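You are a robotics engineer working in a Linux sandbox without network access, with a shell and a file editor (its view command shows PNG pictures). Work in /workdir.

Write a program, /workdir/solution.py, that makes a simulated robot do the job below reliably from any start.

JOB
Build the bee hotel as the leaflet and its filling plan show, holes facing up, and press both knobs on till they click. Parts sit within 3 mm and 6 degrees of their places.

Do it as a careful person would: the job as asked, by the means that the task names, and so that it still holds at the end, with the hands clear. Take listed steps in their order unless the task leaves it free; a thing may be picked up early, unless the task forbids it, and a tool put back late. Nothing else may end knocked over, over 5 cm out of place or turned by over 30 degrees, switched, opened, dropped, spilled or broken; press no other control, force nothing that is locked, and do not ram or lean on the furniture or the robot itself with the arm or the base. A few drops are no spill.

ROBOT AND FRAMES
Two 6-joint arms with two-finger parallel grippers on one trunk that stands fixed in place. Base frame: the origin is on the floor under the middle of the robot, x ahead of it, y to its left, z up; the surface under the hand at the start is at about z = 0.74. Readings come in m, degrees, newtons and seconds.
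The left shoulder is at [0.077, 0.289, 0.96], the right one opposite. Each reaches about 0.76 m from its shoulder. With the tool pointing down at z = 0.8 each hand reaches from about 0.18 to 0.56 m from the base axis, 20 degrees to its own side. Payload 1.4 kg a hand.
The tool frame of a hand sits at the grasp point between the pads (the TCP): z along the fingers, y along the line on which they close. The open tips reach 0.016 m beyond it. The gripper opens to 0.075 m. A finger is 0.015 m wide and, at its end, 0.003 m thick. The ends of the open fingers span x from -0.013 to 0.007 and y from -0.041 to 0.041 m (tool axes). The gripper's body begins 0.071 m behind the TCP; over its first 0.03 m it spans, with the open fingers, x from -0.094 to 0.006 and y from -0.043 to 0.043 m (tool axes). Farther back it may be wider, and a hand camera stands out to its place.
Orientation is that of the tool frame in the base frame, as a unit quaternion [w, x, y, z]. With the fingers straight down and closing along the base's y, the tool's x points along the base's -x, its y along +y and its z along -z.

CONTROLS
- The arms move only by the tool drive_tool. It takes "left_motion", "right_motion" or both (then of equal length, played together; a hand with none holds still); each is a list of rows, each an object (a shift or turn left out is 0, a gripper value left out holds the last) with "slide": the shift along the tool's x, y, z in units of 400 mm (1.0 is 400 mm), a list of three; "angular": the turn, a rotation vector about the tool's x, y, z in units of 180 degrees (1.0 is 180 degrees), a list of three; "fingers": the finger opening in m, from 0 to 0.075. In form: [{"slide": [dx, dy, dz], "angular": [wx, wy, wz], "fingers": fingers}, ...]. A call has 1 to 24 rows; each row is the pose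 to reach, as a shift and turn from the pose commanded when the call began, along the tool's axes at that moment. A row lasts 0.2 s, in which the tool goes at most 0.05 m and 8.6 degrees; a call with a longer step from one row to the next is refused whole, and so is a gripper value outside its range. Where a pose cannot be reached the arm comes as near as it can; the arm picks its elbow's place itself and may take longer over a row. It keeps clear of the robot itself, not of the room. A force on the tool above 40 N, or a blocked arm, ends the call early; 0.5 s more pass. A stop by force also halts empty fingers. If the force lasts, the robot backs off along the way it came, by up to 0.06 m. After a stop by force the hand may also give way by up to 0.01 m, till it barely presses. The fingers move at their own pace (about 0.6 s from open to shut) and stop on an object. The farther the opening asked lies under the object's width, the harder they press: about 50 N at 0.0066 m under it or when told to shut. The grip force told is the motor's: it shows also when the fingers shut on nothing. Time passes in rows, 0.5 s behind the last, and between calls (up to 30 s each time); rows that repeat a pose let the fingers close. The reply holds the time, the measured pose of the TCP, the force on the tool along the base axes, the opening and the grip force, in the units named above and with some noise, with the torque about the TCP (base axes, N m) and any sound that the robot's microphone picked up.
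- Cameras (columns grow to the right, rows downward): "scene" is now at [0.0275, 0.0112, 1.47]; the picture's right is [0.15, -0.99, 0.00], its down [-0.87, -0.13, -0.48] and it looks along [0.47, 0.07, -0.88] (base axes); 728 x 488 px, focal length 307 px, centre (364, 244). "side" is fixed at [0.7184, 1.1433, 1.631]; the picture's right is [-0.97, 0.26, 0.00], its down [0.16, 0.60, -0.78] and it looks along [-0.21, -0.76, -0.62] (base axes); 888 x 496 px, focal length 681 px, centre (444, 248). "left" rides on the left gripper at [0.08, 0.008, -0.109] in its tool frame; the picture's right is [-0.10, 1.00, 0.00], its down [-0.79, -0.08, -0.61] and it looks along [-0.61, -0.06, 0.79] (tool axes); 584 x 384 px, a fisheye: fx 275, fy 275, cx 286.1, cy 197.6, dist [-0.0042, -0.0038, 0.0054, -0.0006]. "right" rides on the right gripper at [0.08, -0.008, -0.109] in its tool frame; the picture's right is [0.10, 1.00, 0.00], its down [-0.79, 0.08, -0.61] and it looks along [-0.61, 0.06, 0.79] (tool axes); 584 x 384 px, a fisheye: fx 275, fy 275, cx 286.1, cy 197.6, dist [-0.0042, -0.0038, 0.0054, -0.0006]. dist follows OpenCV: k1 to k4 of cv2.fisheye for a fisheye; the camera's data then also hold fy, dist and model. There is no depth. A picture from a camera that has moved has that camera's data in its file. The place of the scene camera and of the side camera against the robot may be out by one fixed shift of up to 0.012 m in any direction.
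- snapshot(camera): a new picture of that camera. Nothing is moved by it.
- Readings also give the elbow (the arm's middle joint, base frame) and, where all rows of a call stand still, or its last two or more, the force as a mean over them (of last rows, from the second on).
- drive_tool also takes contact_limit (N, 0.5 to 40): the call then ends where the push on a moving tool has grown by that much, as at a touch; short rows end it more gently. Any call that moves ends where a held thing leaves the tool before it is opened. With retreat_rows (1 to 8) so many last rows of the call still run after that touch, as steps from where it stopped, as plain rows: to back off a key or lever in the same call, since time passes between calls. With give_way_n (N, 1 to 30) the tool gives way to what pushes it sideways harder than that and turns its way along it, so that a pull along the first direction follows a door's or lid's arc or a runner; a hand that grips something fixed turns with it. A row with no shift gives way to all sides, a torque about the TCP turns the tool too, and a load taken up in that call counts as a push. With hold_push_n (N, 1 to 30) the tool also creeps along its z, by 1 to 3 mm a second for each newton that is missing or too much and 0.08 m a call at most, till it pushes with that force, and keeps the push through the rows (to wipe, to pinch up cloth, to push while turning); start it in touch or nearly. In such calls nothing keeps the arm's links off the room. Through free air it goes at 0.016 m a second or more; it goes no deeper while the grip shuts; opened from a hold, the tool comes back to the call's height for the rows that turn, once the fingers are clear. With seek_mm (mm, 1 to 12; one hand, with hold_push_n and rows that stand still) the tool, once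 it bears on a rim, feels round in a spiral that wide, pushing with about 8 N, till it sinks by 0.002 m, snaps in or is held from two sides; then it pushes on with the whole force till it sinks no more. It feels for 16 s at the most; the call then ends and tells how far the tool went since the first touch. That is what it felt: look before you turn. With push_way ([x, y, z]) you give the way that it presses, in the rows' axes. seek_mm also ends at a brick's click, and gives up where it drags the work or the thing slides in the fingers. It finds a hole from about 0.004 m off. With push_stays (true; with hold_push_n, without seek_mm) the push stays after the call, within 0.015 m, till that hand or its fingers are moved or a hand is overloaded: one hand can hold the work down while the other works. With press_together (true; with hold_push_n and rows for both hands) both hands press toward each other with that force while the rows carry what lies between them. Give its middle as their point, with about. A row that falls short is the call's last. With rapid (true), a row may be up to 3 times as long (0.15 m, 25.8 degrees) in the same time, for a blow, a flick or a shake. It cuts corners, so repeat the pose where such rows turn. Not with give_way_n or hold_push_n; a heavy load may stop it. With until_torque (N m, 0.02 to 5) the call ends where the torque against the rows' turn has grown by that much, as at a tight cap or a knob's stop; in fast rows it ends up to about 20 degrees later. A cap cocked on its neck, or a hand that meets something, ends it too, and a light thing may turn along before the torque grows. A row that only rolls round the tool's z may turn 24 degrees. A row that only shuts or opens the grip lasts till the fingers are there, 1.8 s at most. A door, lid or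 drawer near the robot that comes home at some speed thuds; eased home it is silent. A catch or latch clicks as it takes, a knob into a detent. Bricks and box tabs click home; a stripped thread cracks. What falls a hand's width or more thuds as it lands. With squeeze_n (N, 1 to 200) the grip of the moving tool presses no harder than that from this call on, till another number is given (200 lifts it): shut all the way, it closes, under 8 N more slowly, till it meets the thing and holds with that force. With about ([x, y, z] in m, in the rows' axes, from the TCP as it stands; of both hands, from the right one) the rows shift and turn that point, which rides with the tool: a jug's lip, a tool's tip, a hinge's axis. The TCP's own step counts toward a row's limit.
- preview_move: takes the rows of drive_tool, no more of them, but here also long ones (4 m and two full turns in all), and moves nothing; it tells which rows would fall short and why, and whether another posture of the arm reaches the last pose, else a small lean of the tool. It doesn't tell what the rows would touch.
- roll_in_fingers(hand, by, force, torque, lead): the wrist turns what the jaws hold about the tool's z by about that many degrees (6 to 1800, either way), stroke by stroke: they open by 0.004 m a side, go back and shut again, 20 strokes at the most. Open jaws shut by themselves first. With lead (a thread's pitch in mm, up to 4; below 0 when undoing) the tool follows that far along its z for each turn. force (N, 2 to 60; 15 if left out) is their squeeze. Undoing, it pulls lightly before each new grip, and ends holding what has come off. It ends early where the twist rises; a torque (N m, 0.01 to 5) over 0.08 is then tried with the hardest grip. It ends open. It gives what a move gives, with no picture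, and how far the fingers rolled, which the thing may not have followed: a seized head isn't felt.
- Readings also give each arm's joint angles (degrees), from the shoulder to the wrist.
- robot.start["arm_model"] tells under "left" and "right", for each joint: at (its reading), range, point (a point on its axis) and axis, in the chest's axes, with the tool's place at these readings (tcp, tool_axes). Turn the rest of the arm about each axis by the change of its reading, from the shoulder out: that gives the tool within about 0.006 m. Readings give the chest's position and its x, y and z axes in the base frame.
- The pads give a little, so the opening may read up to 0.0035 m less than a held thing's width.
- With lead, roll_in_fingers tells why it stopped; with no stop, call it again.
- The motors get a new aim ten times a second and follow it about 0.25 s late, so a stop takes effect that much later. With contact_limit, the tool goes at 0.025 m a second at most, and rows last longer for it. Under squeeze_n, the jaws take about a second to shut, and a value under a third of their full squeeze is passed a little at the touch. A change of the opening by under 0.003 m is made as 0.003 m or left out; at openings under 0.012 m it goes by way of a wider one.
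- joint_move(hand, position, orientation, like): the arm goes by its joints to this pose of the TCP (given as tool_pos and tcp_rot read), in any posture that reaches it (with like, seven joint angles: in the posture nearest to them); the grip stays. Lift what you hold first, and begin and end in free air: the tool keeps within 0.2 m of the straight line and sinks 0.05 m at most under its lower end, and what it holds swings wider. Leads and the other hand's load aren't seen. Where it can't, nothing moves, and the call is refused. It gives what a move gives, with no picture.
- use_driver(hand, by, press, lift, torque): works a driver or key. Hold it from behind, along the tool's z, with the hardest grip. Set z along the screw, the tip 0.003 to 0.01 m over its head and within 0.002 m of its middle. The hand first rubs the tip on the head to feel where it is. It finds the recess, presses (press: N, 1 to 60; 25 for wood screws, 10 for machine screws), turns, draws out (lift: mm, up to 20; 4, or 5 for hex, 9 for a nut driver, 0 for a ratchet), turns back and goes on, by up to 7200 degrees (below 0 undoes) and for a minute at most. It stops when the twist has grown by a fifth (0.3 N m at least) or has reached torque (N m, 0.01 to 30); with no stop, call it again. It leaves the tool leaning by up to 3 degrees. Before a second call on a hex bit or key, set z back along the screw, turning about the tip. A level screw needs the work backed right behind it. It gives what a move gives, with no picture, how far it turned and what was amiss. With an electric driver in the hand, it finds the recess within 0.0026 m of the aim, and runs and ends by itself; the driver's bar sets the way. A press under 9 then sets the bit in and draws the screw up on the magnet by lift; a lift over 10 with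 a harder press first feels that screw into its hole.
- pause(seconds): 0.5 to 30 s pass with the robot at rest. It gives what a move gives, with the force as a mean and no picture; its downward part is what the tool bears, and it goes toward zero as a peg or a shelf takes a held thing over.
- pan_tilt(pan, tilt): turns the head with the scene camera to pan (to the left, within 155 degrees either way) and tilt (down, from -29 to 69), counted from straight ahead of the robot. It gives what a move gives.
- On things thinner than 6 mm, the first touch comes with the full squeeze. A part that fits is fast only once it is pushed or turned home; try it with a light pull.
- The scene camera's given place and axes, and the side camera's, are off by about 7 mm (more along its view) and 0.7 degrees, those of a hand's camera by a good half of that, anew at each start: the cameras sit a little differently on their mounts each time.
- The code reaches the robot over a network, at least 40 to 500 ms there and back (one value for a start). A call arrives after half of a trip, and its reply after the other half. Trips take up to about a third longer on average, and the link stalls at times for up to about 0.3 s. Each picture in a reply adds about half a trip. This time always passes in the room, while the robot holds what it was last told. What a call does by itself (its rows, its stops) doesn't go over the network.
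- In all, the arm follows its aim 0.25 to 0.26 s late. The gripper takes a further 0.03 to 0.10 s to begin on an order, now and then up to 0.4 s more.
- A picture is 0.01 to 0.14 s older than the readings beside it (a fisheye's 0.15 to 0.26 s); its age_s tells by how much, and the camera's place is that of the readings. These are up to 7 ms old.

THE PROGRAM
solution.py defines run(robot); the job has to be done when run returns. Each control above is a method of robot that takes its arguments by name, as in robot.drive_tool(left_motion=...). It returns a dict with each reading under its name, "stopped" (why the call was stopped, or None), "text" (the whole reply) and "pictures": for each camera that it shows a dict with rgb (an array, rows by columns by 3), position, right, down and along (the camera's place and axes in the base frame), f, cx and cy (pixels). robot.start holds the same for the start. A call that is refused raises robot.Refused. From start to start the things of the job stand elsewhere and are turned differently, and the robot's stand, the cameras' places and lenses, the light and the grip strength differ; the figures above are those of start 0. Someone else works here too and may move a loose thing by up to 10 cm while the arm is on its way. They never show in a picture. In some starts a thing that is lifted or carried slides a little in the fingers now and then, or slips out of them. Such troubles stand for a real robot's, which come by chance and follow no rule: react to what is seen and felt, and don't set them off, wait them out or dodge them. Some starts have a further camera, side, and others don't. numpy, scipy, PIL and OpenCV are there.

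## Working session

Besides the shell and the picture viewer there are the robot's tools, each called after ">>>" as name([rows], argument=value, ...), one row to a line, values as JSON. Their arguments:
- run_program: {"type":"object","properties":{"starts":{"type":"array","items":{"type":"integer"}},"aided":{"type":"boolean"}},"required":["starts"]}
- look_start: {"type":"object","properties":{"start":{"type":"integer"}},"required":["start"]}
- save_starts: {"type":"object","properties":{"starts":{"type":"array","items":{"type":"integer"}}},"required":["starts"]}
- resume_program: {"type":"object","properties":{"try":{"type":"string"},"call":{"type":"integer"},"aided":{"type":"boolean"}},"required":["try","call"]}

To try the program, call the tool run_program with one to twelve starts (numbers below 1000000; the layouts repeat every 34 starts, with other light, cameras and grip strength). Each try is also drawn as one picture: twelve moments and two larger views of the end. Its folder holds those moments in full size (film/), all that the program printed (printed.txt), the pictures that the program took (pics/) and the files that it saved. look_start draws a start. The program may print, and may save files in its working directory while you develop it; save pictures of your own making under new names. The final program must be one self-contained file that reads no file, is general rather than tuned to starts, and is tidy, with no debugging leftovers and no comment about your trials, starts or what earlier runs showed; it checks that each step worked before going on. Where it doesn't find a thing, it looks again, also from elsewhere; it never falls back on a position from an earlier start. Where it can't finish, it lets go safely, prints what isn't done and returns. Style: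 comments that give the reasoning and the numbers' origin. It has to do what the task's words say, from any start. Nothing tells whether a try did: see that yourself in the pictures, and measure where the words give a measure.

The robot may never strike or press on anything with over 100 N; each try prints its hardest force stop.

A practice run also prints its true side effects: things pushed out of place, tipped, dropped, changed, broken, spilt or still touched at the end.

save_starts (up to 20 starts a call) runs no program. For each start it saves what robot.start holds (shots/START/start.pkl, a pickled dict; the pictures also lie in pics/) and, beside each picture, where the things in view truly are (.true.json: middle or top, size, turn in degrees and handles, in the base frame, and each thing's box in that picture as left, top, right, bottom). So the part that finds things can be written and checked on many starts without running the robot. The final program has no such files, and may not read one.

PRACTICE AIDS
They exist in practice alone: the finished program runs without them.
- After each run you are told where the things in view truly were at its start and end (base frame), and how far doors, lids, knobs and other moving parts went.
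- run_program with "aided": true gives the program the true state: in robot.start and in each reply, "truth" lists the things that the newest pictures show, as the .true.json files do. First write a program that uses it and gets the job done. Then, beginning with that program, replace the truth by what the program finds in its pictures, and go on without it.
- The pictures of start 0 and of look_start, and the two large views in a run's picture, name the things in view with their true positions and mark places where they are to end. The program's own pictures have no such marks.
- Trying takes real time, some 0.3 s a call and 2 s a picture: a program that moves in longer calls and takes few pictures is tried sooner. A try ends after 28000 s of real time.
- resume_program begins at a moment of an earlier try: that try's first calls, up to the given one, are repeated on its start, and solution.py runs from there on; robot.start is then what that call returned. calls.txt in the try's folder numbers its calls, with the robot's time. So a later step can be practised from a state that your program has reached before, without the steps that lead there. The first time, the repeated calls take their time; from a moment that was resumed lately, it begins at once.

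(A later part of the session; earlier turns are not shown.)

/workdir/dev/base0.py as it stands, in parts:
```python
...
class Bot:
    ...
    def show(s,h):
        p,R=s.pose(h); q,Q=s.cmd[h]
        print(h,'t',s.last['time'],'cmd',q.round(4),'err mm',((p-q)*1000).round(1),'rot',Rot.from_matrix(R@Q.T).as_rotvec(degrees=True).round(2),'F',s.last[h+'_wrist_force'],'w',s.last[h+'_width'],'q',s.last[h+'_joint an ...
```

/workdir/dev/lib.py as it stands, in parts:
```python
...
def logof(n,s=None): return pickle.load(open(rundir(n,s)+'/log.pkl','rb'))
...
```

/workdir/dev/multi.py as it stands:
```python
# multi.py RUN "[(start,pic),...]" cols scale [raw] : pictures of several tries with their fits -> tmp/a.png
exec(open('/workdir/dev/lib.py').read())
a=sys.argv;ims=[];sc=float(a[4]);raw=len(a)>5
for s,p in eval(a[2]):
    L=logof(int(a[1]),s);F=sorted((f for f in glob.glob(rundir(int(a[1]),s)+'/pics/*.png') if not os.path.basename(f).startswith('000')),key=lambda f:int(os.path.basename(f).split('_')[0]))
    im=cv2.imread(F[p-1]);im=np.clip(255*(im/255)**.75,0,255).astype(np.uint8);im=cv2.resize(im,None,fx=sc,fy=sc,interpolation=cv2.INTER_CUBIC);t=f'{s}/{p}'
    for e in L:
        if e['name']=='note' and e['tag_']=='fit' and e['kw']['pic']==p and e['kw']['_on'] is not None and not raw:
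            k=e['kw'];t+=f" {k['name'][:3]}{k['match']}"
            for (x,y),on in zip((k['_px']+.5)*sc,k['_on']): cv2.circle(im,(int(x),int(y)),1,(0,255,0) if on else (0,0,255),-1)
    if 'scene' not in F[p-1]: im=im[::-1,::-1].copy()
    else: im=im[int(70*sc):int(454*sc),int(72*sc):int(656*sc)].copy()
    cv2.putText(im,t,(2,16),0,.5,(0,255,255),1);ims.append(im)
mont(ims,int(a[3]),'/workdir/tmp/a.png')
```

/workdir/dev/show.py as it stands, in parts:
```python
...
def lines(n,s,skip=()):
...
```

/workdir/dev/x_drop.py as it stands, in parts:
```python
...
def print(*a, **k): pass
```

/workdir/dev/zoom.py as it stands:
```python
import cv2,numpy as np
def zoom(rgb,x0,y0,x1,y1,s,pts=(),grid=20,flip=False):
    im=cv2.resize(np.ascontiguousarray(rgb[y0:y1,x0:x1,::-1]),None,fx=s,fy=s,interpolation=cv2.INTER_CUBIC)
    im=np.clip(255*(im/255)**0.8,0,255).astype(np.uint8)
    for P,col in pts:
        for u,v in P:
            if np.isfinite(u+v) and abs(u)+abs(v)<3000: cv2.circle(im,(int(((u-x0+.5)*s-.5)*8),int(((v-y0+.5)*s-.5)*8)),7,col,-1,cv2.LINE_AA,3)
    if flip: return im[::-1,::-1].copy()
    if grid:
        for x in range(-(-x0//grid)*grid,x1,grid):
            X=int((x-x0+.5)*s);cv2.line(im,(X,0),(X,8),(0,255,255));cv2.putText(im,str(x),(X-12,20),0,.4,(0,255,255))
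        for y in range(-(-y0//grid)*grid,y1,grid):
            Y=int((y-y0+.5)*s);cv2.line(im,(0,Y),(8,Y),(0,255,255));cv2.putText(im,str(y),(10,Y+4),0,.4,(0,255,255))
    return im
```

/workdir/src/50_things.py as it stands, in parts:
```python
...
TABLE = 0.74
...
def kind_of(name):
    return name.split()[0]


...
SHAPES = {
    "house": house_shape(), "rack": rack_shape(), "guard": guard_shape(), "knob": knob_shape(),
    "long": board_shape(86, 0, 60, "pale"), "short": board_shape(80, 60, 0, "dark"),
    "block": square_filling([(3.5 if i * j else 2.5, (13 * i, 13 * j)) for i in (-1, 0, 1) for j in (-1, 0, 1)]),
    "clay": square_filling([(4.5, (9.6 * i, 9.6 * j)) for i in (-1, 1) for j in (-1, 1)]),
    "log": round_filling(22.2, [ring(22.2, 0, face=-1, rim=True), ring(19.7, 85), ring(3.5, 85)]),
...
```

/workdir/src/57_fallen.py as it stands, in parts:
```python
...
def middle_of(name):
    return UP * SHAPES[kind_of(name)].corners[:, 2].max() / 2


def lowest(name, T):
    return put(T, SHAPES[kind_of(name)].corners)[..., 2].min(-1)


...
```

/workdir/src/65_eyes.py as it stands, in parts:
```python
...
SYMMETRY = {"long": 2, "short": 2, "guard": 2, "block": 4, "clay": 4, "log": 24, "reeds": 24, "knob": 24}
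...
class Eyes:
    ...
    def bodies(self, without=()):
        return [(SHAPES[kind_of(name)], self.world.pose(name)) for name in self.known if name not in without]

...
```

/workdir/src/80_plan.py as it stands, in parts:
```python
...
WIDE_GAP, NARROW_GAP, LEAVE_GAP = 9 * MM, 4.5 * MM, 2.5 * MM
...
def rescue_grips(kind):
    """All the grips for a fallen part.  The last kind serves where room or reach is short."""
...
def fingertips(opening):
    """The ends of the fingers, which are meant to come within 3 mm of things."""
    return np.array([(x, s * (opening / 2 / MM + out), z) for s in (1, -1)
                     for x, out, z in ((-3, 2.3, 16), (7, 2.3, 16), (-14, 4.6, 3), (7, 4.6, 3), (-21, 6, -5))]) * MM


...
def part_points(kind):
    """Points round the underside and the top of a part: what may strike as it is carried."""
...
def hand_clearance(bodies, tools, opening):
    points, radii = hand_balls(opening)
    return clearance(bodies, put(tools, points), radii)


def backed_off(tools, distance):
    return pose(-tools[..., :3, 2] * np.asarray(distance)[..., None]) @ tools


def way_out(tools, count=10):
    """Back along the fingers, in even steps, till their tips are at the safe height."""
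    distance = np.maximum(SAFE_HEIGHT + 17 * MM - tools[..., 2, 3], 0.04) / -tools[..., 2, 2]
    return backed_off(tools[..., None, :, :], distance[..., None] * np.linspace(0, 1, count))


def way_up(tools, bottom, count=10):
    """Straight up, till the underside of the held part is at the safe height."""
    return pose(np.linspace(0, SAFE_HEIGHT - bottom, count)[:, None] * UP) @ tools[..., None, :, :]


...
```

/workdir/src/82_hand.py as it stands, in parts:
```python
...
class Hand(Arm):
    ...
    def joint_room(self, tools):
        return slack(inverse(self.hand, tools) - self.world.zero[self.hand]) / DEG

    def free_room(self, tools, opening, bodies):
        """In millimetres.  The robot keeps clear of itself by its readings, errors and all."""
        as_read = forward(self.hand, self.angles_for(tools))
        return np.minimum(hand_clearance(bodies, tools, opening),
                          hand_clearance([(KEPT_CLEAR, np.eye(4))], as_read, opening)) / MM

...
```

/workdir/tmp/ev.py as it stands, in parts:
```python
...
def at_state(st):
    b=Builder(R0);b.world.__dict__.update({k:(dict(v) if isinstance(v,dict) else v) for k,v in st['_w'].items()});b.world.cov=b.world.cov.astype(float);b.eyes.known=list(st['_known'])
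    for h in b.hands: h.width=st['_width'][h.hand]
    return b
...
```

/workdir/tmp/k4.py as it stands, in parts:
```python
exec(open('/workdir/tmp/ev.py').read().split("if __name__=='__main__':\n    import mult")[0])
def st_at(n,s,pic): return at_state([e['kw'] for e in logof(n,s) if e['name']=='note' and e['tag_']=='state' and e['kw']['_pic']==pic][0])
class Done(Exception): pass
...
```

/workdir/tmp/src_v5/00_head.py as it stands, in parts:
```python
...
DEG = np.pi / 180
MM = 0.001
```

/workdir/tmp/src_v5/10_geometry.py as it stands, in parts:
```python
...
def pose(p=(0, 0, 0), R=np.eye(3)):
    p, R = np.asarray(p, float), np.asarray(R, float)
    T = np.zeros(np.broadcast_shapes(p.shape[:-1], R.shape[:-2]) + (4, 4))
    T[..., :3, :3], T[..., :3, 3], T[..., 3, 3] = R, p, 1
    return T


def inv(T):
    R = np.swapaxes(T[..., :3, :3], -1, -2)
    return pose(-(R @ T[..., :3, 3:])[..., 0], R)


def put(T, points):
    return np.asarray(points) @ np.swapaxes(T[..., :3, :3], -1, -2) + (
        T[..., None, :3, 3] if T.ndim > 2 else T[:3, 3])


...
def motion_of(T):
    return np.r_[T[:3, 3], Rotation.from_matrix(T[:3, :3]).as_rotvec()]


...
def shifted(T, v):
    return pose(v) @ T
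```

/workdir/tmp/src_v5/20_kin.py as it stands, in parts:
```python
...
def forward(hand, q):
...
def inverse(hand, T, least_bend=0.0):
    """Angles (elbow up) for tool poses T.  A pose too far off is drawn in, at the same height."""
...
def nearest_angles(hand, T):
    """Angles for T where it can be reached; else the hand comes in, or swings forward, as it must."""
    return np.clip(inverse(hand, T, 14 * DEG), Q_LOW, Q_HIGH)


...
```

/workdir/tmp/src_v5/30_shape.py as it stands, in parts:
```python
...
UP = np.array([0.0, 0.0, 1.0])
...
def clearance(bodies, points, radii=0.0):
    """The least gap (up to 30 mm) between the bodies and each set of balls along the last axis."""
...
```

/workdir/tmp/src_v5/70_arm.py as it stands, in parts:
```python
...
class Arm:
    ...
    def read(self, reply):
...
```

```bash
cd /workdir; export OMP_NUM_THREADS=1; cat > tmp/k5.py <<'E'
exec(open('/workdir/tmp/k4.py').read().split("if __name__=='__main__':\n  for")[0])
def st_after(n,s,pic):
    S=[e['kw'] for e in logof(n,s) if e['name']=='note' and e['tag_']=='state']
    return at_state([k for k in S if k['_pic']==pic][0])
def why(b,part,gi=None):
    T=b.world.pose(part);kind=kind_of(part);bodies=b.eyes.bodies([part])
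    print(part,'mid',(put(T,middle_of(part))/MM).round(),'z',T[:3,2].round(2),'x',T[:3,0].round(2),'low',round((lowest(part,T)-TABLE)/MM,1))
    for k,g in enumerate(rescue_grips(kind)):
      for hand in b.hands:
        tools=T@g.aims
        jr=hand.joint_room(np.array([tools,shifted(tools,UP*25*MM),backed_off(tools,25*MM)])).min(0)
        if jr.max()<-1.5: continue
        for i,j in zip(*np.where(jr>-1.5)):
            if SYMMETRY[kind]>4 and jr[i,j]<jr[i].max(): continue
            t=tools[i,j];tips=clearance([*bodies,(SHAPES[kind],T)],put(t,fingertips(g.width+2*NARROW_GAP)))/MM
            who=min(b.eyes.known,key=lambda n:clearance([(SHAPES[kind_of(n)],b.world.pose(n))],put(t,fingertips(g.width+2*NARROW_GAP))))
            em=forward(hand.hand,nearest_angles(hand.hand,way_out(t)));lo=forward(hand.hand,nearest_angles(hand.hand,way_up(t,lowest(part,T))))
            r1=hand.free_room(em,g.width+2*NARROW_GAP,bodies).min();r2=hand.free_room(lo,g.width,bodies).min()
            w2=min((n for n in b.eyes.known if n!=part),key=lambda n:hand_clearance([(SHAPES[kind_of(n)],b.world.pose(n))],np.vstack([em,lo]),g.width+9*MM).min())
            P=lo@inv(g.aims[i,j]);ris=P[:,2,3]>T[2,3]+35*MM;r3=(clearance(bodies,put(P,part_points(kind)))/MM+4)[ris].min()
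            yield (min(jr[i,j],5*tips,r1,r2,r3),f'g{k} {hand.hand[0]} i{i} joint {jr[i,j]:.0f} tips {tips:.1f}({who}) empty {r1:.0f} loaded {r2:.0f}({w2}) part {r3:.0f}')
if __name__=='__main__':
  for s,pic,part in ((3,21,'long 2'),(4,16,'long 2'),(8,33,'long 1'),(6,133,'reeds 3'),(1,97,'block 3')):
    b=st_after(23,s,pic);R=sorted(why(b,part),reverse=True)
    for m,t in R[:4]: print('   ',round(m),t)
E
python3 tmp/k5.py
```

```text
long 2 mid [ 328. -470.  766.] z [ 0.9   0.43 -0.01] x [-0.43  0.9  -0.01] low 18.7
    3 g1 r i3 joint 7 tips 1.8(short 1) empty 7 loaded 7(short 1) part 3
    3 g1 r i16 joint 31 tips 2.9(rack) empty 5 loaded 5(short 1) part 3
    3 g1 r i17 joint 28 tips 2.8(rack) empty 7 loaded 7(short 1) part 3
    1 g1 r i15 joint 34 tips 1.7(short 1) empty 1 loaded 1(short 1) part 3
long 2 mid [ 310. -200.  759.] z [-0.96  0.29  0.03] x [-0.28 -0.95  0.16] low -1.7
    15 g1 r i4 joint 43 tips 5.3(long 2) empty 24 loaded 24(rack) part 15
    1 g1 r i3 joint 26 tips 3.4(long 2) empty 2 loaded 1(short 1) part 15
    -3 g1 r i5 joint 26 tips 5.3(long 2) empty -3 loaded 3(robot) part 15
    -4 g1 r i12 joint 3 tips 5.3(long 2) empty -4 loaded -4(robot) part 18
long 1 mid [ 237. -329.  759.] z [-0.86 -0.14 -0.49] x [ 0.14 -0.99  0.05] low -5.3
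    -18 g1 r i0 joint 32 tips -3.7(long 1) empty 4 loaded 4(rack) part 34
    -22 g1 r i1 joint 24 tips -4.5(long 1) empty -12 loaded -12(robot) part 34
    -24 g1 r i2 joint 17 tips -0.7(long 1) empty -24 loaded -24(robot) part 34
    -37 g1 r i3 joint 7 tips 3.4(long 1) empty -37 loaded -37(robot) part 34
reeds 3 mid [169. 116. 761.] z [0.3  0.95 0.  ] x [ 0.95 -0.3  -0.  ] low 0.0
    -15 g2 l i7 joint 28 tips -1.1(robot) empty -7 loaded -7(house) part -15
    -15 g2 l i30 joint 23 tips -2.0(robot) empty -9 loaded -9(house) part -15
    -15 g2 l i29 joint 28 tips -2.3(robot) empty -5 loaded -1(house) part -15
    -15 g2 l i9 joint 29 tips -3.0(robot) empty -15 loaded -13(robot) part -15
block 3 mid [ 479. -245.  762.] z [-0.13  0.99 -0.  ] x [0.99 0.13 0.  ] low -0.1
    19 g1 r i3 joint 27 tips 6.8(block 3) empty 19 loaded 19(robot) part 31
    16 g1 r i2 joint 21 tips 6.8(block 3) empty 16 loaded 16(robot) part 31
    14 g1 r i1 joint 15 tips 6.8(block 3) empty 14 loaded 14(robot) part 31
    10 g1 r i15 joint 11 tips 6.8(block 3) empty 10 loaded 14(log 2) part 31
```

```bash
cd /workdir; export OMP_NUM_THREADS=1; python3 dev/show.py 23 0 255 300 | cut -c1-260 | head -40; echo; python3 dev/show.py 23 8 500 530 | cut -c1-220 | head -30
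```

```text
257 missing ['block 1']
257 p55r block1:1.00
257 fallen block 1 merit=150.0 flat=False at=[250.9 -259.3 762.7] z=[-0.4 0.9 0.0]
259 missing ['block 1']
259 p56r block1:1.00
259 fallen block 1 merit=116.40625 flat=True at=[251.8 -260.7 762.0] z=[-0.4 0.9 0.0]
261 choose block 1 hand=1 pitch=40.0 i=25 n=36 take=2.5 leave=9.5 to=[445.0 -315.0] lie=1.0
261 approach n=1 margin=4.5
264 p57r block1:0.89
266 p58r block1:0.93
266 ends block 1 facing=93.2 ratio=154.89761
267 SETBACK something keeps the hand from block 1
269 SHORT out of reach
270 REFUSED it found no way there; nothing moved
270 SETBACK the right arm's move was cut short (out of reach)
277 missing ['block 1']
280 missing ['block 1']
280 p60r block1:1.00
280 fallen block 1 merit=150.0 flat=False at=[252.7 -272.7 764.7] z=[0.5 -0.8 -0.1]
282 missing ['block 1']
282 p61r block1:1.00
282 fallen block 1 merit=116.40625 flat=False at=[250.8 -275.0 762.0] z=[-0.5 0.9 -0.0]
284 choose block 1 hand=0 pitch=22.0 i=23 n=36 take=1.6 leave=8.3 to=[270.0 175.0] lie=0.0
284 approach n=1 margin=4.5
287 p62l block1:0.85
287 ends block 1 facing=67.0 ratio=67.56086
289 p63l block1:0.90
289 ends block 1 facing=81.5 ratio=103.9755
290 SETBACK something keeps the hand from block 1
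296 missing ['block 1']
299 missing ['block 1']
299 p65r block1:1.00
299 fallen block 1 merit=150.0 flat=False at=[251.1 -279.3 762.9] z=[0.5 -0.9 -0.1]

500 missing ['block 3']
500 p114r block3:0.86
500 fallen block 3 merit=86.44068 flat=True at=[264.7 -420.8 762.0] z=[0.8 -0.5 -0.0]
502 choose block 3 hand=1 pitch=-32.0 i=11 n=18 take=13.6 leave=12.7 to=[445.0 -490.0] lie=1.0
506 SHORT stopped in row 1 (right hand): the force on the tool passed its limit at 40 N (the reading
506 SETBACK the right arm's move was cut short (stopped in row 1 (right hand): the force on the tool passed its limit at 40 N (the readings are from after the stop))
508 SHORT stopped in row 5 (right hand): the force on the tool passed its limit at 40 N (the reading
508 SETBACK the right arm's move was cut short (stopped in row 5 (right hand): the force on the tool passed its limit at 40 N (the readings are from after the stop))
510 SHORT stopped in row 11 (right hand): the force on the tool passed its limit at 40 N (the readin
510 SETBACK the right arm's move was cut short (stopped in row 11 (right hand): the force on the tool passed its limit at 40 N (the readings are from after the stop))
515 p116s knob2:0.85
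515 choose block 3 hand=1 pitch=-32.0 i=11 n=18 take=11.6 leave=12.7 to=[445.0 -490.0] lie=1.0
519 SHORT stopped in row 2 (right hand): the force on the tool passed its limit at 40 N (the reading
519 SETBACK the right arm's move was cut short (stopped in row 2 (right hand): the force on the tool passed its limit at 40 N (the readings are from after the stop))
521 SHORT stopped in row 7 (right hand): the force on the tool passed its limit at 40 N (the reading
521 SETBACK the right arm's move was cut short (stopped in row 7 (right hand): the force on the tool passed its limit at 40 N (the readings are from after the stop))
523 SHORT stopped in row 7 (right hand): the force on the tool passed its limit at 40 N (the reading
523 SETBACK the right arm's move was cut short (stopped in row 7 (right hand): the force on the tool passed its limit at 40 N (the readings are from after the stop))
525 SHORT stopped in row 7 (right hand): the force on the tool passed its limit at 40 N (the reading
525 SETBACK the right arm's move was cut short (stopped in row 7 (right hand): the force on the tool passed its limit at 40 N (the readings are from after the stop))
530 p118s knob2:0.88
530 choose block 3 hand=1 pitch=57.0 i=8 n=9 take=11.4 leave=11.9 to=[550.0 -175.0] lie=1.0
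```

```bash
cd /workdir; export OMP_NUM_THREADS=1; cat > dev/calls.py <<'E'
# calls.py RUN START from to hand: poses by call
exec(open('/workdir/dev/lib.py').read())
a=sys.argv;L=[e for e in logof(int(a[1]),a[2]) if e['name']!='note'];h=a[5]
for i in range(int(a[3]),int(a[4])+1):
    e=L[i]
    if 'refused' in e: print(i,e['name'],'REFUSED',e['refused'][:150]);continue
    r=e['rep'];w,x,y,z=r[h+'_tcp_rot'];T=pose(r[h+'_tool_pos'],Rotation.from_quat([x,y,z,w]).as_matrix())
    print(i,e['name'][:5],len(e['kw'].get(h+'_motion',[])),(T[:3,3]/MM).round().astype(int),'z',T[:3,2].round(2),'q',(inverse(h,T)/DEG).round().astype(int),'w',round(r[h+'_width']/MM),'F',np.round(r[h+'_wrist_force']).astype(int),(r['stopped'] or '')[:18],str(r.get(h+' hand fell short',''))[:110])
E
python3 dev/calls.py 23 0 262 268 right;python3 dev/calls.py 23 8 504 516 right
```

```text
262 drive 24 [ 362 -176  922] z [-0.1  -0.42 -0.9 ] q [ 25  28  -6  -5 -20 -93] w 53 F [-7 -6 -1]  
263 drive 12 [288 -42 880] z [ 0.11 -0.54 -0.83] q [  54   37  -10   -4  -24 -115] w 53 F [-2 -4  1]  
504 drive 4 [ 518 -563  847] z [ 0.21 -0.1  -0.97] q [-30  69 -63 -19   1  -1] w 62 F [-10   4  -7]  Traceback (most recent call last):
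  File "/workdir/dev/calls.py", line 7, in <module>
    r=e['rep'];w,x,y,z=r[h+'_tcp_rot'];T=pose(r[h+'_tool_pos'],Rotation.from_quat([x,y,z,w]).as_matrix())
                       ~^^^^^^^^^^^^^^
KeyError: 'right_tcp_rot'
Traceback (most recent call last):
  File "/workdir/dev/calls.py", line 7, in <module>
    r=e['rep'];w,x,y,z=r[h+'_tcp_rot'];T=pose(r[h+'_tool_pos'],Rotation.from_quat([x,y,z,w]).as_matrix())
                       ~^^^^^^^^^^^^^^
KeyError: 'right_tcp_rot'
```

```bash
cd /workdir; export OMP_NUM_THREADS=1; sed -i "s/^    r=e\['rep'\];/    r=e['rep']\n    if h+'_tcp_rot' not in r: continue\n    /" dev/calls.py; python3 dev/calls.py 23 0 265 272 right;python3 dev/calls.py 23 8 502 512 right; python3 - <<'E'
import sys; sys.path.insert(0,'dev')
import show
L=show.lines(23,'0')
print([l[:110] for l in L if int(l.split()[0])>330][:14])
E
```

```text
265 drive 17 [ 243 -211  801] z [-0.04 -0.73 -0.68] q [  41   32   29  -24  -32 -106] w 53 F [0 3 1]  
267 drive 18 [ 235 -237  789] z [-0.07 -0.75 -0.65] q [  38   33   34  -29  -34 -101] w 53 F [0 3 9]  
268 joint 0 [ 235 -237  789] z [-0.07 -0.75 -0.65] q [  38   33   34  -29  -34 -101] w 53 F [0 3 8]  
269 drive 24 [ 234 -236  790] z [-0.07 -0.75 -0.65] q [  38   33   34  -28  -34 -101] w 53 F [ 0 -1  0]  
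270 joint_move REFUSED it found no way there; nothing moved
271 joint 0 [ 234 -236  790] z [-0.07 -0.75 -0.65] q [  38   33   33  -28  -34 -101] w 53 F [ 0 -1  0]  
272 drive 24 [290 -48 873] z [ 0.09 -0.56 -0.82] q [  53   39   -9   -4  -24 -114] w 53 F [-2 -5  0]  
502 drive 4 [  20 -528 1058] z [-0.04 -0.26 -0.97] q [-100  -10    5  -10    1    0] w 75 F [ 1 -2 -1]  
503 drive 24 [ 500 -557  845] z [ 0.15 -0.06 -0.99] q [-31  68 -60 -16   1  -1] w 62 F [-10   4  -6]  
504 drive 4 [ 518 -563  847] z [ 0.21 -0.1  -0.97] q [-30  69 -63 -19   1  -1] w 62 F [-10   4  -7]  
506 drive 21 [ 516 -562  824] z [ 0.18 -0.08 -0.98] q [-30  71 -63 -20   1  -1] w 62 F [ 3 -2 -1] stopped in row 1 ( 
507 joint 0 [ 507 -557  816] z [ 0.14 -0.06 -0.99] q [-30  72 -63 -18   1  -1] w 62 F [13 -8 -1]  
508 drive 14 [ 524 -568  856] z [ 0.24 -0.12 -0.96] q [-31  68 -64 -20   1  -1] w 62 F [ 0  0 -2] stopped in row 5 ( 
509 joint 0 [ 522 -567  849] z [ 0.23 -0.11 -0.97] q [-31  69 -64 -19   1  -1] w 62 F [10 -7  0]  
510 drive 12 [ 527 -571  913] z [ 0.32 -0.16 -0.93] q [-31  62 -64 -19   1  -1] w 62 F [11 -6  1] stopped in row 11  
511 joint 0 [ 522 -568  916] z [ 0.31 -0.15 -0.94] q [-31  61 -64 -17   1  -1] w 62 F [10 -6  3]  
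512 drive 24 [  17 -534 1072] z [-0.05 -0.27 -0.96] q [-100   -9    1   -8    0    1] w 62 F [ 0 -5  4]  
['331 SETBACK something keeps the hand from block 1', "337 missing ['log 2', 'block 1']", "340 missing ['block 1']", '340 p75r block1:1.00', '340 fallen block 1 merit=150.0 flat=False at=[252.7 -283.9 765.2] z=[-0.5 0.9 -0.1]', "342 missing ['block 1']", '342 p76r block1:1.00', '342 fallen block 1 merit=121.333336 flat=False at=[250.0 -279.7 765.5] z=[0.5 -0.9 -0.1]', '344 choose block 1 hand=1 pitch=48.0 i=7 n=9 take=7.6 leave=7.1 to=house lie=1.0', '349 p78r block1:0.72', '349 ends block 1 facing=42.9 ratio=14.511852', '349 SETBACK block 1 has its holes at the other end', "356 missing ['log 2']", '356 choose block 1 hand=1 pitch=32.0 i=24 n=36 take=-0.4 leave=5.6 to=[410.0 -315.0] lie=1.0']
```

```bash
cd /workdir; export OMP_NUM_THREADS=1; python3 - <<'E'
exec(open('/workdir/dev/lib.py').read())
import re
for s in (0,3,8,11):
    L=logof(23,s);call=0;n=0;last=None
    for e in L[1:]:
        if e['name']!='note':
            call+=1
            if 'rep' in e: r=e['rep']
        elif e['tag_']=='SHORT' and 'left the tool' not in e['kw']['text']:
            h='right' if 'right hand' in e['kw']['_text'] else 'left';w,x,y,z=r[h+'_tcp_rot'];T=pose(r[h+'_tool_pos'],Rotation.from_quat([x,y,z,w]).as_matrix())
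            if last is not None and np.linalg.norm(T[:3,3]-last)<.05: continue
            last=T[:3,3]
            print(s,call,h[0],(T[:3,3]/MM).round().astype(int),'q',(inverse(h,T)/DEG).round().astype(int),e['kw']['text'][:20],re.findall(r'[^\n]*out of reach[^\n]*',e['kw']['_text'])[:1] if s==0 else '')
E
```

```text
0 269 r [ 234 -236  790] q [  38   33   34  -28  -34 -101] out of reach ["right hand out of reach, approached as far as the arm can: row 1 (row 1: the arm would meet the robot's body; short by 0.004 m and 1.0 degrees)"]
3 218 r [ 413 -278  808] q [  18   43    3  -23  -44 -114] stopped in row 2 (ri 
3 285 r [ 496 -455  825] q [ -20   40   53 -172    1   -1] stopped in row 14 (r 
3 384 r [ 520 -312  839] q [  -2   24   44 -129    1    2] stopped in row 2 (ri 
8 196 r [526   5 902] q [ 32  62 -62 -23  -4 -31] stopped in row 12 (r 
8 506 r [ 516 -562  824] q [-30  71 -63 -20   1  -1] stopped in row 1 (ri 
8 510 r [ 527 -571  913] q [-31  62 -64 -19   1  -1] stopped in row 11 (r 
8 519 r [ 512 -560  833] q [-30  70 -62 -19   1  -1] stopped in row 2 (ri 
8 523 r [ 521 -568  885] q [-31  64 -62 -19   1  -1] stopped in row 7 (ri 
8 534 r [ 515 -564  831] q [-31  71 -63 -19   1  -1] stopped in row 2 (ri 
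8 609 r [520  19 974] q [ 32  55 -62 -20  21  55] stopped in row 9 (ri 
8 743 r [ 609 -156  904] q [ 13  62 -61 -23  19  56] stopped in row 16 (r 
8 788 r [ 584 -184  842] q [ 25  73 -61 -21 -31  45] stopped in row 14 (r 
8 862 r [578 -59 972] q [ 21  56 -63 -20  26  70] stopped in row 11 (r 
11 1450 r [299  38 760] q [ 54  37  19 -78   7  18] stopped in row 1 (ri 
```

```bash
cd /workdir; export OMP_NUM_THREADS=1; python3 - <<'E'
exec(open('/workdir/dev/lib.py').read())
rows=[]
for d in sorted(glob.glob('/workdir/runs/01[89]_*')+glob.glob('/workdir/runs/02[013]_*')):
    n=int(d.split('/')[-1][:3]);s=d.split('start')[-1]
    try: L=logof(n,s)
    except Exception: continue
    m=(0,);g=(0,)
    for e in L[1:]:
        if e['name']=='drive_tool' and 'rep' in e:
            h='left' if 'left_motion' in e['kw'] else 'right';r=e['rep'];w,x,y,z=r[h+'_tcp_rot'];q=inverse(h,pose(r[h+'_tool_pos'],Rotation.from_quat([x,y,z,w]).as_matrix()))/DEG
            rows.append((q[2],np.linalg.norm(r[h+'_wrist_force']),q[1]));m=min(m,(round(q[2]),))
        if e['name']=='note' and e['tag_']=='grip': g=min(g,(round(q[2]),e['kw']['part']))
    if n<23 and m[0]<-48: print(n,s,m[0],g,end=' | ')
R=np.array(rows);print()
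for a in range(-66,-30,4):
    k=(R[:,0]>=a)&(R[:,0]<a+4)
    if k.any(): print(a,k.sum(),np.percentile(R[k,1],[50,90,100]).round())
E
```

```text
18 46 -67 (0,) | 18 50 -70 (0,) | 18 54 -70 (0,) | 18 59 -52 (0,) | 19 102 -67 (-33, 'block 3') | 19 103 -67 (-30, 'log 1') | 19 104 -68 (-65, 'block 3') | 19 105 -68 (-50, 'block 1') | 19 106 -66 (-39, 'block 3') | 19 107 -71 (-50, 'long 2') | 19 108 -65 (-28, 'block 1') | 19 111 -64 (-23, 'block 3') | 19 91 -70 (-42, 'block 2') | 19 93 -66 (-14, 'log 2') | 19 95 -65 (-26, 'reeds 2') | 20 0 -64 (-33, np.str_('block 3')) | 20 1 -69 (-29, np.str_('log 1')) | 20 2 -66 (-49, np.str_('knob 2')) | 20 3 -68 (-45, np.str_('reeds 1')) | 20 4 -69 (-40, np.str_('block 3')) | 20 5 -66 (-40, np.str_('reeds 3')) | 20 6 -66 (-34, np.str_('long 1')) | 20 7 -67 (-37, np.str_('knob 1')) | 21 104 -67 (-29, 'knob 1') | 21 105 -69 (-44, 'guard') | 21 108 -69 (-51, 'long 1') | 21 115 -66 (-27, 'log 1') | 21 120 -68 (-40, 'reeds 2') | 21 121 -67 (-45, 'block 1') | 21 122 -67 (-37, 'reeds 3') | 21 123 -67 (-49, 'knob 1') | 21 124 -68 (-37, 'log 1') | 21 125 -69 (-51, 'knob 2') | 21 91 -69 (-50, 'knob 2') | 21 95 -64 (-31, 'reeds 2') | 
-66 449 [ 6. 13. 31.]
-62 89 [10. 17. 38.]
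-58 73 [ 6. 14. 20.]
-54 101 [ 8. 15. 20.]
-50 150 [ 9. 14. 20.]
-46 232 [ 9. 15. 19.]
-42 358 [ 8. 12. 18.]
-38 477 [ 8. 12. 22.]
-34 486 [ 7. 11. 30.]
```

```bash
cd /workdir; export OMP_NUM_THREADS=1; cat > tmp/k6.py <<'E'
exec(open('/workdir/tmp/k5.py').read().split("if __name__=='__main__':\n  for s,pic")[0])
for s in range(12):
    L=logof(23,s);call=0
    for e in L[1:]:
        if e['name']!='note':
            call+=1
            if 'rep' in e and e['name']=='drive_tool': r=e['rep'];h='left' if 'left_motion' in e['kw'] else 'right';rows=e['kw'][h+'_motion']
            if e['name']=='snapshot': tr=e['rep'].get('truth')
            continue
        k=e['kw']
        if e['tag_']=='state': st=k
        if e['tag_']=='choose': ch=k;nar=0
        if e['tag_']=='approach': nar=1
        if e['tag_']=='SETBACK' and 'keeps the hand' in k['text'] and (s or call<300):
            b=at_state(st);part=ch['part'];hand=b.hands[ch['hand']];w,x,y,z=r[h+'_tcp_rot'];q=inverse(h,pose(r[h+'_tool_pos'],Rotation.from_quat([x,y,z,w]).as_matrix()))
            tool=forward(h,q+b.world.zero[h]);g=rescue_grips(kind_of(part))[{9:0,18:1,36:2}[ch['n']]];T=b.world.pose(part)@g.aims[ch['i']];T=T[np.argmax(np.einsum('nij,ij->n',T[:,:3,:3],tool[:3,:3]))]
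            print(s,call,'p',st['_pic'],part,ch['n'],round(ch['pitch']),'narrow',nar,'miss',(motion_of(inv(T)@tool)/np.r_[[MM]*3,[DEG]*3]).round().astype(int),'at',(tool[:3,3]/MM).round().astype(int),'q',(q/DEG).round().astype(int),'F',np.round(r[h+'_wrist_force']).astype(int))
E
python3 tmp/k6.py
```

```text
0 267 p 58 block 1 36 40 narrow 1 miss [ -4 -12  -8   3   0  -3] at [ 235 -230  784] q [  38   33   34  -29  -34 -101] F [0 3 9]
0 290 p 63 block 1 36 22 narrow 1 miss [-8 -6 -6  1 -1  0] at [ 241 -254  782] q [-66  69 -45 -54 -22  16] F [-4 10  2]
4 547 p 125 reeds 3 9 48 narrow 0 miss [ 1  4 -9 -1  0  0] at [ 449 -189  773] q [ -4  57  -2 -41  40 -93] F [ 4 -4  4]
4 567 p 130 reeds 3 18 22 narrow 0 miss [ -4   0 -17   0  -1   0] at [ 446 -176  785] q [ 16  37  11 -58  21  66] F [-1 -6 11]
5 419 p 90 block 2 9 40 narrow 0 miss [  1  -1 -12   0  -1   0] at [ 469 -431  776] q [-37  75 -36 -15  45 -54] F [ 1 -4  2]
6 177 p 40 clay 36 -40 narrow 1 miss [  2  -5 -11   0   0  -1] at [432 459 779] q [  42   39   41 -111  -40   95] F [-9 -1 14]
7 536 p 122 reeds 1 18 -22 narrow 0 miss [ -9 -11 -34   4  -4   1] at [ 458 -419  794] q [ -4  57 -22 -27 -17  48] F [-1  5 13]
9 154 p 35 block 1 36 22 narrow 1 miss [ -3 -11  -9   2   0  -1] at [ 290 -477  785] q [-22  20  46 -81 -30  -6] F [ 0  6 12]
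11 868 p 212 block 3 9 40 narrow 0 miss [  7   2 -10   0  -1   0] at [ 388 -561  779] q [-57  72 -30 -17  45 -51] F [ 1 -9  2]
11 961 p 234 log 2 9 48 narrow 0 miss [  0  -2 -10   0   0   0] at [297  69 773] q [-19  50  14 -39 -39  74] F [3 4 6]
```

```bash
cd /workdir; export OMP_NUM_THREADS=1; cat >> tmp/k6.py <<'E'
            if not nar:
                gq=inverse(h,T);print('    dq',((q+b.world.zero[h]-gq)/DEG).round(1),'x',T[:3,0].round(2),'y',T[:3,1].round(2),'z',T[:3,2].round(2),'torque',r[h+'_torque'],'mid',(put(b.world.pose(part),middle_of(part))/MM).round(),[(x['centre'],x.get('tilt')) for x in tr if np.linalg.norm(np.array(x['centre'])-put(b.world.pose(part),middle_of(part)))<.04])
E
python3 tmp/k6.py | grep dq; python3 dev/multi.py 23 "[(4,125),(4,130),(5,90),(7,122),(11,212),(11,234)]" 3 0.8
```

```text
    dq [-0.7 -0.4 -1.3  1.6 -0.4  0.1] x [0.19 0.74 0.65] y [ 0.97 -0.02 -0.26] z [-0.18  0.67 -0.72] torque [-0.67, 0.22, 0.29] mid [ 443. -145.  761.] [([0.456, -0.138, 0.762], 90)]
    dq [-0.6 -2.7 -0.   2.5  0.8  0.7] x [-0.03 -0.93 -0.38] y [-1.    0.04  0.  ] z [ 0.01  0.38 -0.93] torque [0.99, 0.36, 0.45] mid [ 447. -146.  761.] [([0.456, -0.138, 0.762], 90)]
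    dq [-0.9 -1.3  0.1  0.9 -0.7  0.4] x [0.13 0.63 0.77] y [ 0.98 -0.2   0.  ] z [ 0.15  0.75 -0.64] torque [-0.32, 0.21, 0.06] mid [ 480. -385.  762.] [([0.485, -0.382, 0.762], 90)]
    dq [ 1.1 -4.3 -0.5 -1.1 -0.1 -0.3] x [-0.72 -0.59  0.37] y [-0.63  0.77 -0.  ] z [-0.29 -0.24 -0.93] torque [0.48, -1.3, 0.44] mid [ 415. -440.  761.] [([0.425, -0.435, 0.762], 90)]
    dq [-0.2 -1.8  0.3  0.8 -0.5 -0.7] x [0.35 0.54 0.77] y [ 0.84 -0.54  0.  ] z [ 0.42  0.64 -0.64] torque [-0.27, 0.46, 0.16] mid [ 410. -525.  762.] [([0.419, -0.515, 0.762], 90)]
    dq [ 0.9 -0.7 -1.   1.7  0.3 -0.8] x [-0.25 -0.72  0.65] y [-0.82  0.52  0.26] z [-0.52 -0.46 -0.72] torque [0.63, -0.78, 0.18] mid [268.  34. 761.] [([0.268, 0.035, 0.761], 90)]
```

View /workdir/tmp/a.png

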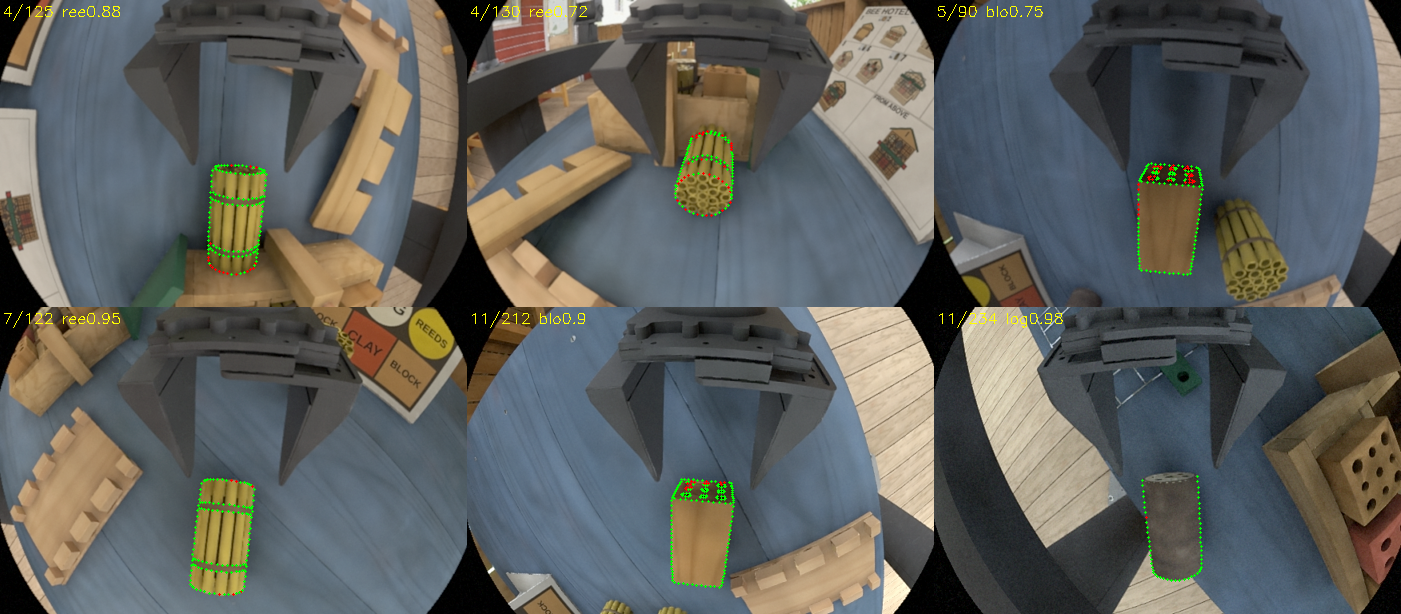

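```bash
cd /workdir; export OMP_NUM_THREADS=1; python3 dev/show.py 23 11 66 125 trim,wiggle | cut -c1-120 | head -30; python3 dev/multi.py 23 "[(11,15),(11,18),(11,20),(11,333),(11,335),(9,38)]" 3 0.8
```

```text
66 choose long 2 hand=1 pitch=5.0 i=2 n=9 take=11.7 leave=13.7 to=house lie=1.0
68 p17r long2:0.91*
70 p18r long2:0.93
72 grip long 2 width=11.2 [0.0 1.1 -1.3 0.0 -0.1 -0.0]
76 p19r long2:0.75
76 held long 2 loose=False [0.2 -0.5 -2.3 0.1 -0.4 -0.1]
76 p19r house:0.98
76 hover sides=(1, 1) room=23.6
79 p20r long2:0.78
79 held long 2 loose=False [0.4 -0.4 -2.2 0.1 -0.6 0.0]
79 p20r house:0.98
80 at long 2 [-2.0 -3.5 76.6 -22.2 4.3 0.8] force=[1.1 -0.4 2.2]
87 at long 2 [6.9 -3.3 52.8 -1.0 -2.1 0.1] force=[-5.7 -2.7 3.9]
89 at long 2 [1.9 -0.3 54.1 -0.2 -1.0 -0.1] force=[5.4 4.0 2.1]
92 at long 2 [0.8 -1.2 54.4 -0.2 -0.7 -0.2] force=[5.4 4.6 2.0]
92 retry 
95 p21r long2:0.65
95 held long 2 loose=False [-0.2 -0.2 -4.1 0.2 0.1 -0.2]
95 p21r house:0.98
95 hover sides=(-1, 1) room=23.8
98 p22r long2:0.71
98 held long 2 loose=False [0.1 -0.2 -3.9 0.2 -0.2 -0.0]
98 p22r house:0.95
99 at long 2 [3.7 -3.1 74.4 -22.1 -4.4 -1.0] force=[-0.8 -0.8 1.6]
106 at long 2 [-1.1 4.3 51.9 0.4 -0.3 0.3] force=[-6.5 -3.7 3.3]
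108 at long 2 [4.5 -0.5 51.3 -0.2 -0.9 0.5] force=[0.1 -0.4 1.7]
111 at long 2 [2.9 -1.8 50.8 -0.2 -1.0 0.4] force=[-3.3 -4.3 0.5]
111 retry 
114 p23r long2:0.65
114 held long 2 loose=False [-0.3 -0.2 -4.5 0.3 0.2 -0.1]
```

View /workdir/tmp/a.png

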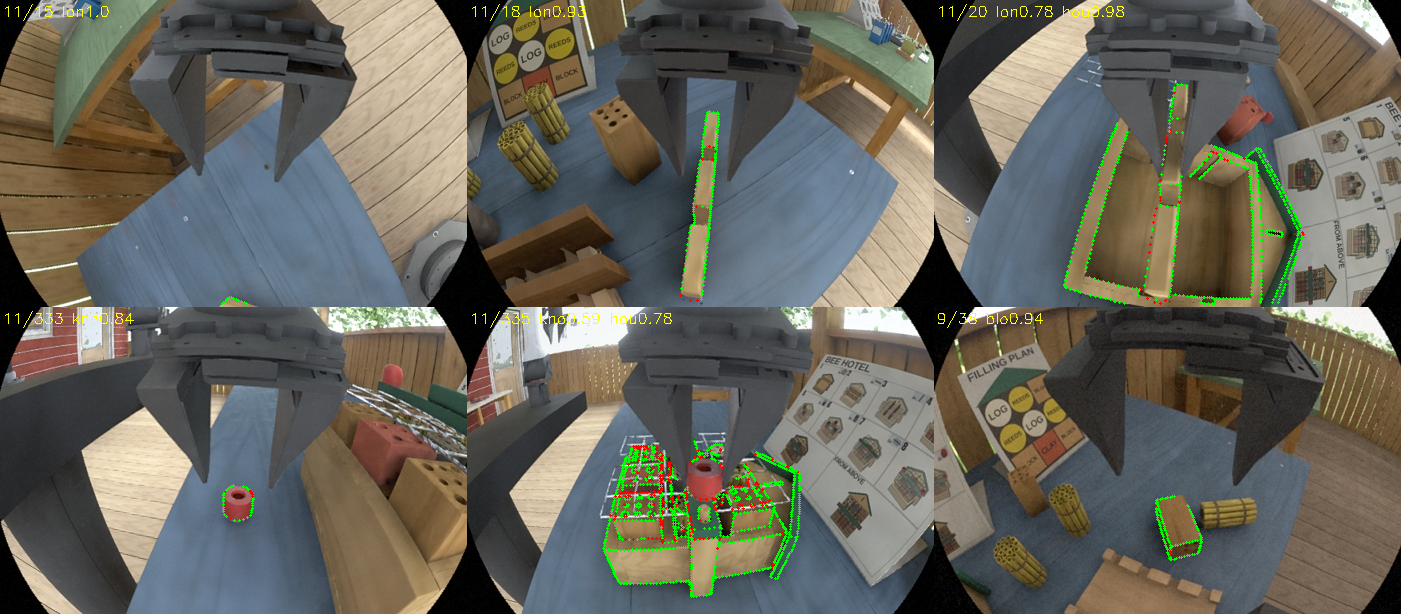

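```bash
cd /workdir; export OMP_NUM_THREADS=1; python3 dev/multi.py 23 "[(11,18),(11,22)]" 2 1.35; python3 - <<'E'
exec(open('/workdir/dev/lib.py').read())
L=logof(23,11);p=0
for e in L[1:]:
    if e['name']=='snapshot':
        p+=1
        if p in (16,18,19,20,22,26): print(p,[(x['name'][:5],x['centre'],x['yaw'],x.get('tilt')) for x in e['rep']['truth'] if 'long' in x['name']][:2])
import sys; sys.path.insert(0,'dev')
import show
print(*[l[:100] for l in show.lines(23,'11',('trim','wiggle','held','hover')) if 150<int(l.split()[0])<232 and ' p' not in l[:6]],sep='\n')
E
```

```text
16 [('long ', [0.28, -0.376, 0.776], -92.0, 0), ('long ', [0.381, -0.553, 0.77], 141.0, 0)]
18 [('long ', [0.28, -0.376, 0.776], -92.0, 0), ('long ', [0.381, -0.553, 0.77], 141.0, 0)]
19 [('long ', [0.28, -0.376, 0.776], -92.0, 0), ('long ', [0.427, -0.047, 0.913], -90.0, 2)]
20 [('long ', [0.28, -0.376, 0.776], -92.0, 0), ('long ', [0.423, -0.048, 0.855], -89.0, 22)]
22 [('long ', [0.28, -0.376, 0.776], -92.0, 0), ('long ', [0.422, -0.043, 0.86], -88.0, 24)]
26 [('long ', [0.28, -0.376, 0.776], -92.0, 0), ('long ', [0.423, -0.043, 0.861], -87.0, 22)]
156 at long 2 [2.2 0.4 10.0 -0.0 -0.6 -0.1] force=[-0.1 2.3 4.1]
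157 at long 2 [5.1 0.4 5.4 0.0 -1.0 -0.0] force=[-1.8 1.5 7.4]
164 choose long 2 hand=1 pitch=5.0 i=2 n=9 take=9.7 leave=13.7 to=house lie=1.0
171 grip long 2 width=11.2 [0.8 0.1 -0.7 -0.2 -0.0 -0.1]
178 at long 2 [-2.4 -2.3 75.4 -22.0 4.2 0.7] force=[0.5 -0.1 1.8]
185 at long 2 [-0.6 0.7 39.4 0.2 0.1 -0.0] force=[-6.5 -3.2 -0.7]
186 at long 2 [-0.4 0.6 21.0 0.5 0.3 0.0] force=[-0.5 1.2 1.6]
187 at long 2 [-0.7 0.4 2.3 0.4 0.3 -0.1] force=[0.8 -0.4 0.9]
195 choose long 1 hand=1 pitch=15.0 i=3 n=9 take=14.0 leave=4.9 to=house lie=1.0
202 grip long 1 width=11.2 [-0.7 0.3 -0.1 0.3 0.0 0.2]
206 SETBACK long 1 has slid in the fingers
213 at long 1 [-0.3 1.1 5.9 -0.1 -0.2 0.1] force=[-3.1 -3.7 -1.1]
214 at long 1 [-0.1 0.1 2.6 0.2 -0.0 -0.1] force=[-1.0 -1.7 6.1]
221 choose long 1 hand=1 pitch=15.0 i=3 n=9 take=12.0 leave=4.9 to=house lie=1.0
228 grip long 1 width=11.2 [-0.4 0.2 -0.8 0.0 -0.2 -0.1]
229 SHORT stopped in row 8 (right hand): the held thing left the tool; the commanded pose is now the
229 SETBACK the right arm's move was cut short (stopped in row 8 (right hand): the held thing left t
230 HEARD thud, thud
```

View /workdir/tmp/a.png

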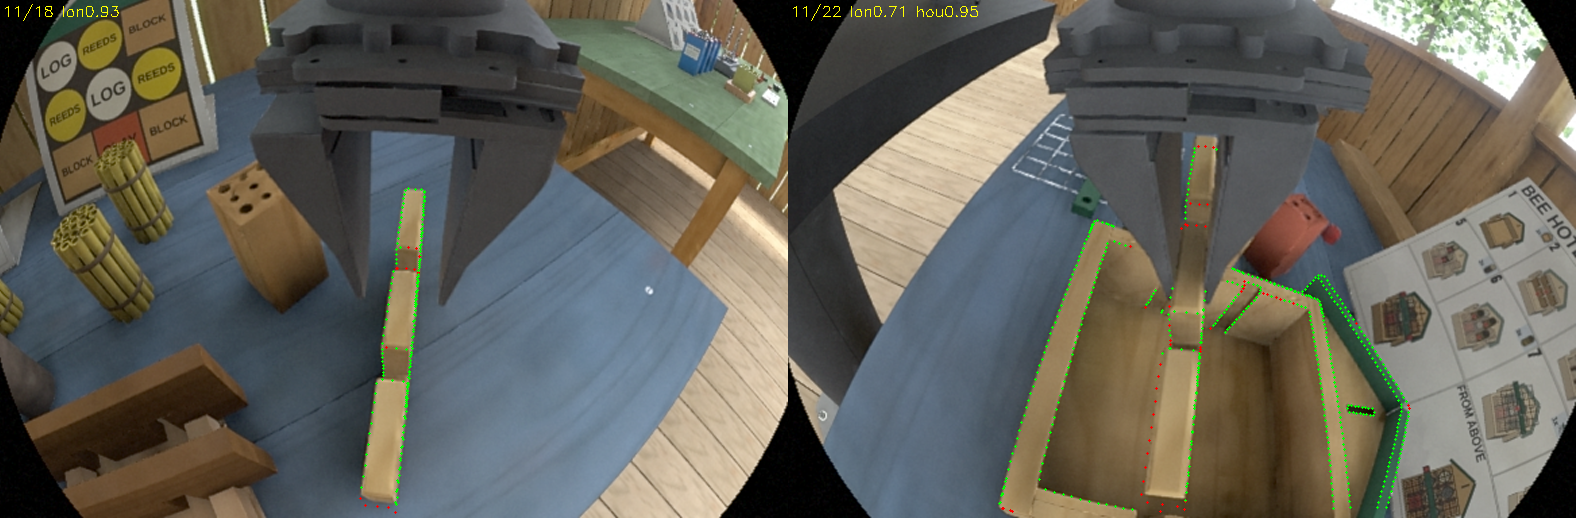

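```bash
cd /workdir; export OMP_NUM_THREADS=1; python3 dev/calls.py 23 11 212 213 right | cut -c1-90; python3 dev/calls.py 23 11 227 230 right| cut -c1-90; python3 - <<'E'
exec(open('/workdir/dev/lib.py').read())
for s,nm in ((8,'long'),(8,'reed')):
  L=logof(23,s);p=0;c=0;last=None
  for e in L[1:]:
    c+=e['name']!='note'
    if e['name']=='note' and e['tag_']=='choose': ch=e['kw']
    if e['name']!='note' and 'rep' in e and 'thud' in str(e['rep'].get('heard')) and nm=='long': print(s,c,p,e['rep']['heard'],ch['part'],ch['to'])
    if e['name']=='snapshot': p+=1
E
python3 dev/multi.py 23 "[(11,44),(11,45),(11,46),(8,33),(8,45),(8,181)]" 3 0.8
```

```text
213 drive 7 [266   3 817] z [ 0.13  0.23 -0.97] q [ 56  26  21 -62   1   3] w 11 F [-3 -4 
227 drive 14 [266   2 798] z [ 0.13  0.24 -0.96] q [ 55  28  23 -67   2   3] w 30 F [1 0 2
228 drive 3 [266   2 798] z [ 0.13  0.24 -0.96] q [ 55  28  23 -67   2   3] w 11 F [ 1 -1 
229 drive 20 [267   2 862] z [ 0.14  0.25 -0.96] q [ 55  20  18 -54   2   3] w 0 F [0 0 0]
230 joint 0 [267   2 862] z [ 0.14  0.25 -0.96] q [ 55  20  18 -54   2   3] w 0 F [0 0 0] 
8 178 43 thud, thud short 2 house
8 350 77 thud block 1 house
8 818 180 thud, thud, thud reeds 1 house
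```

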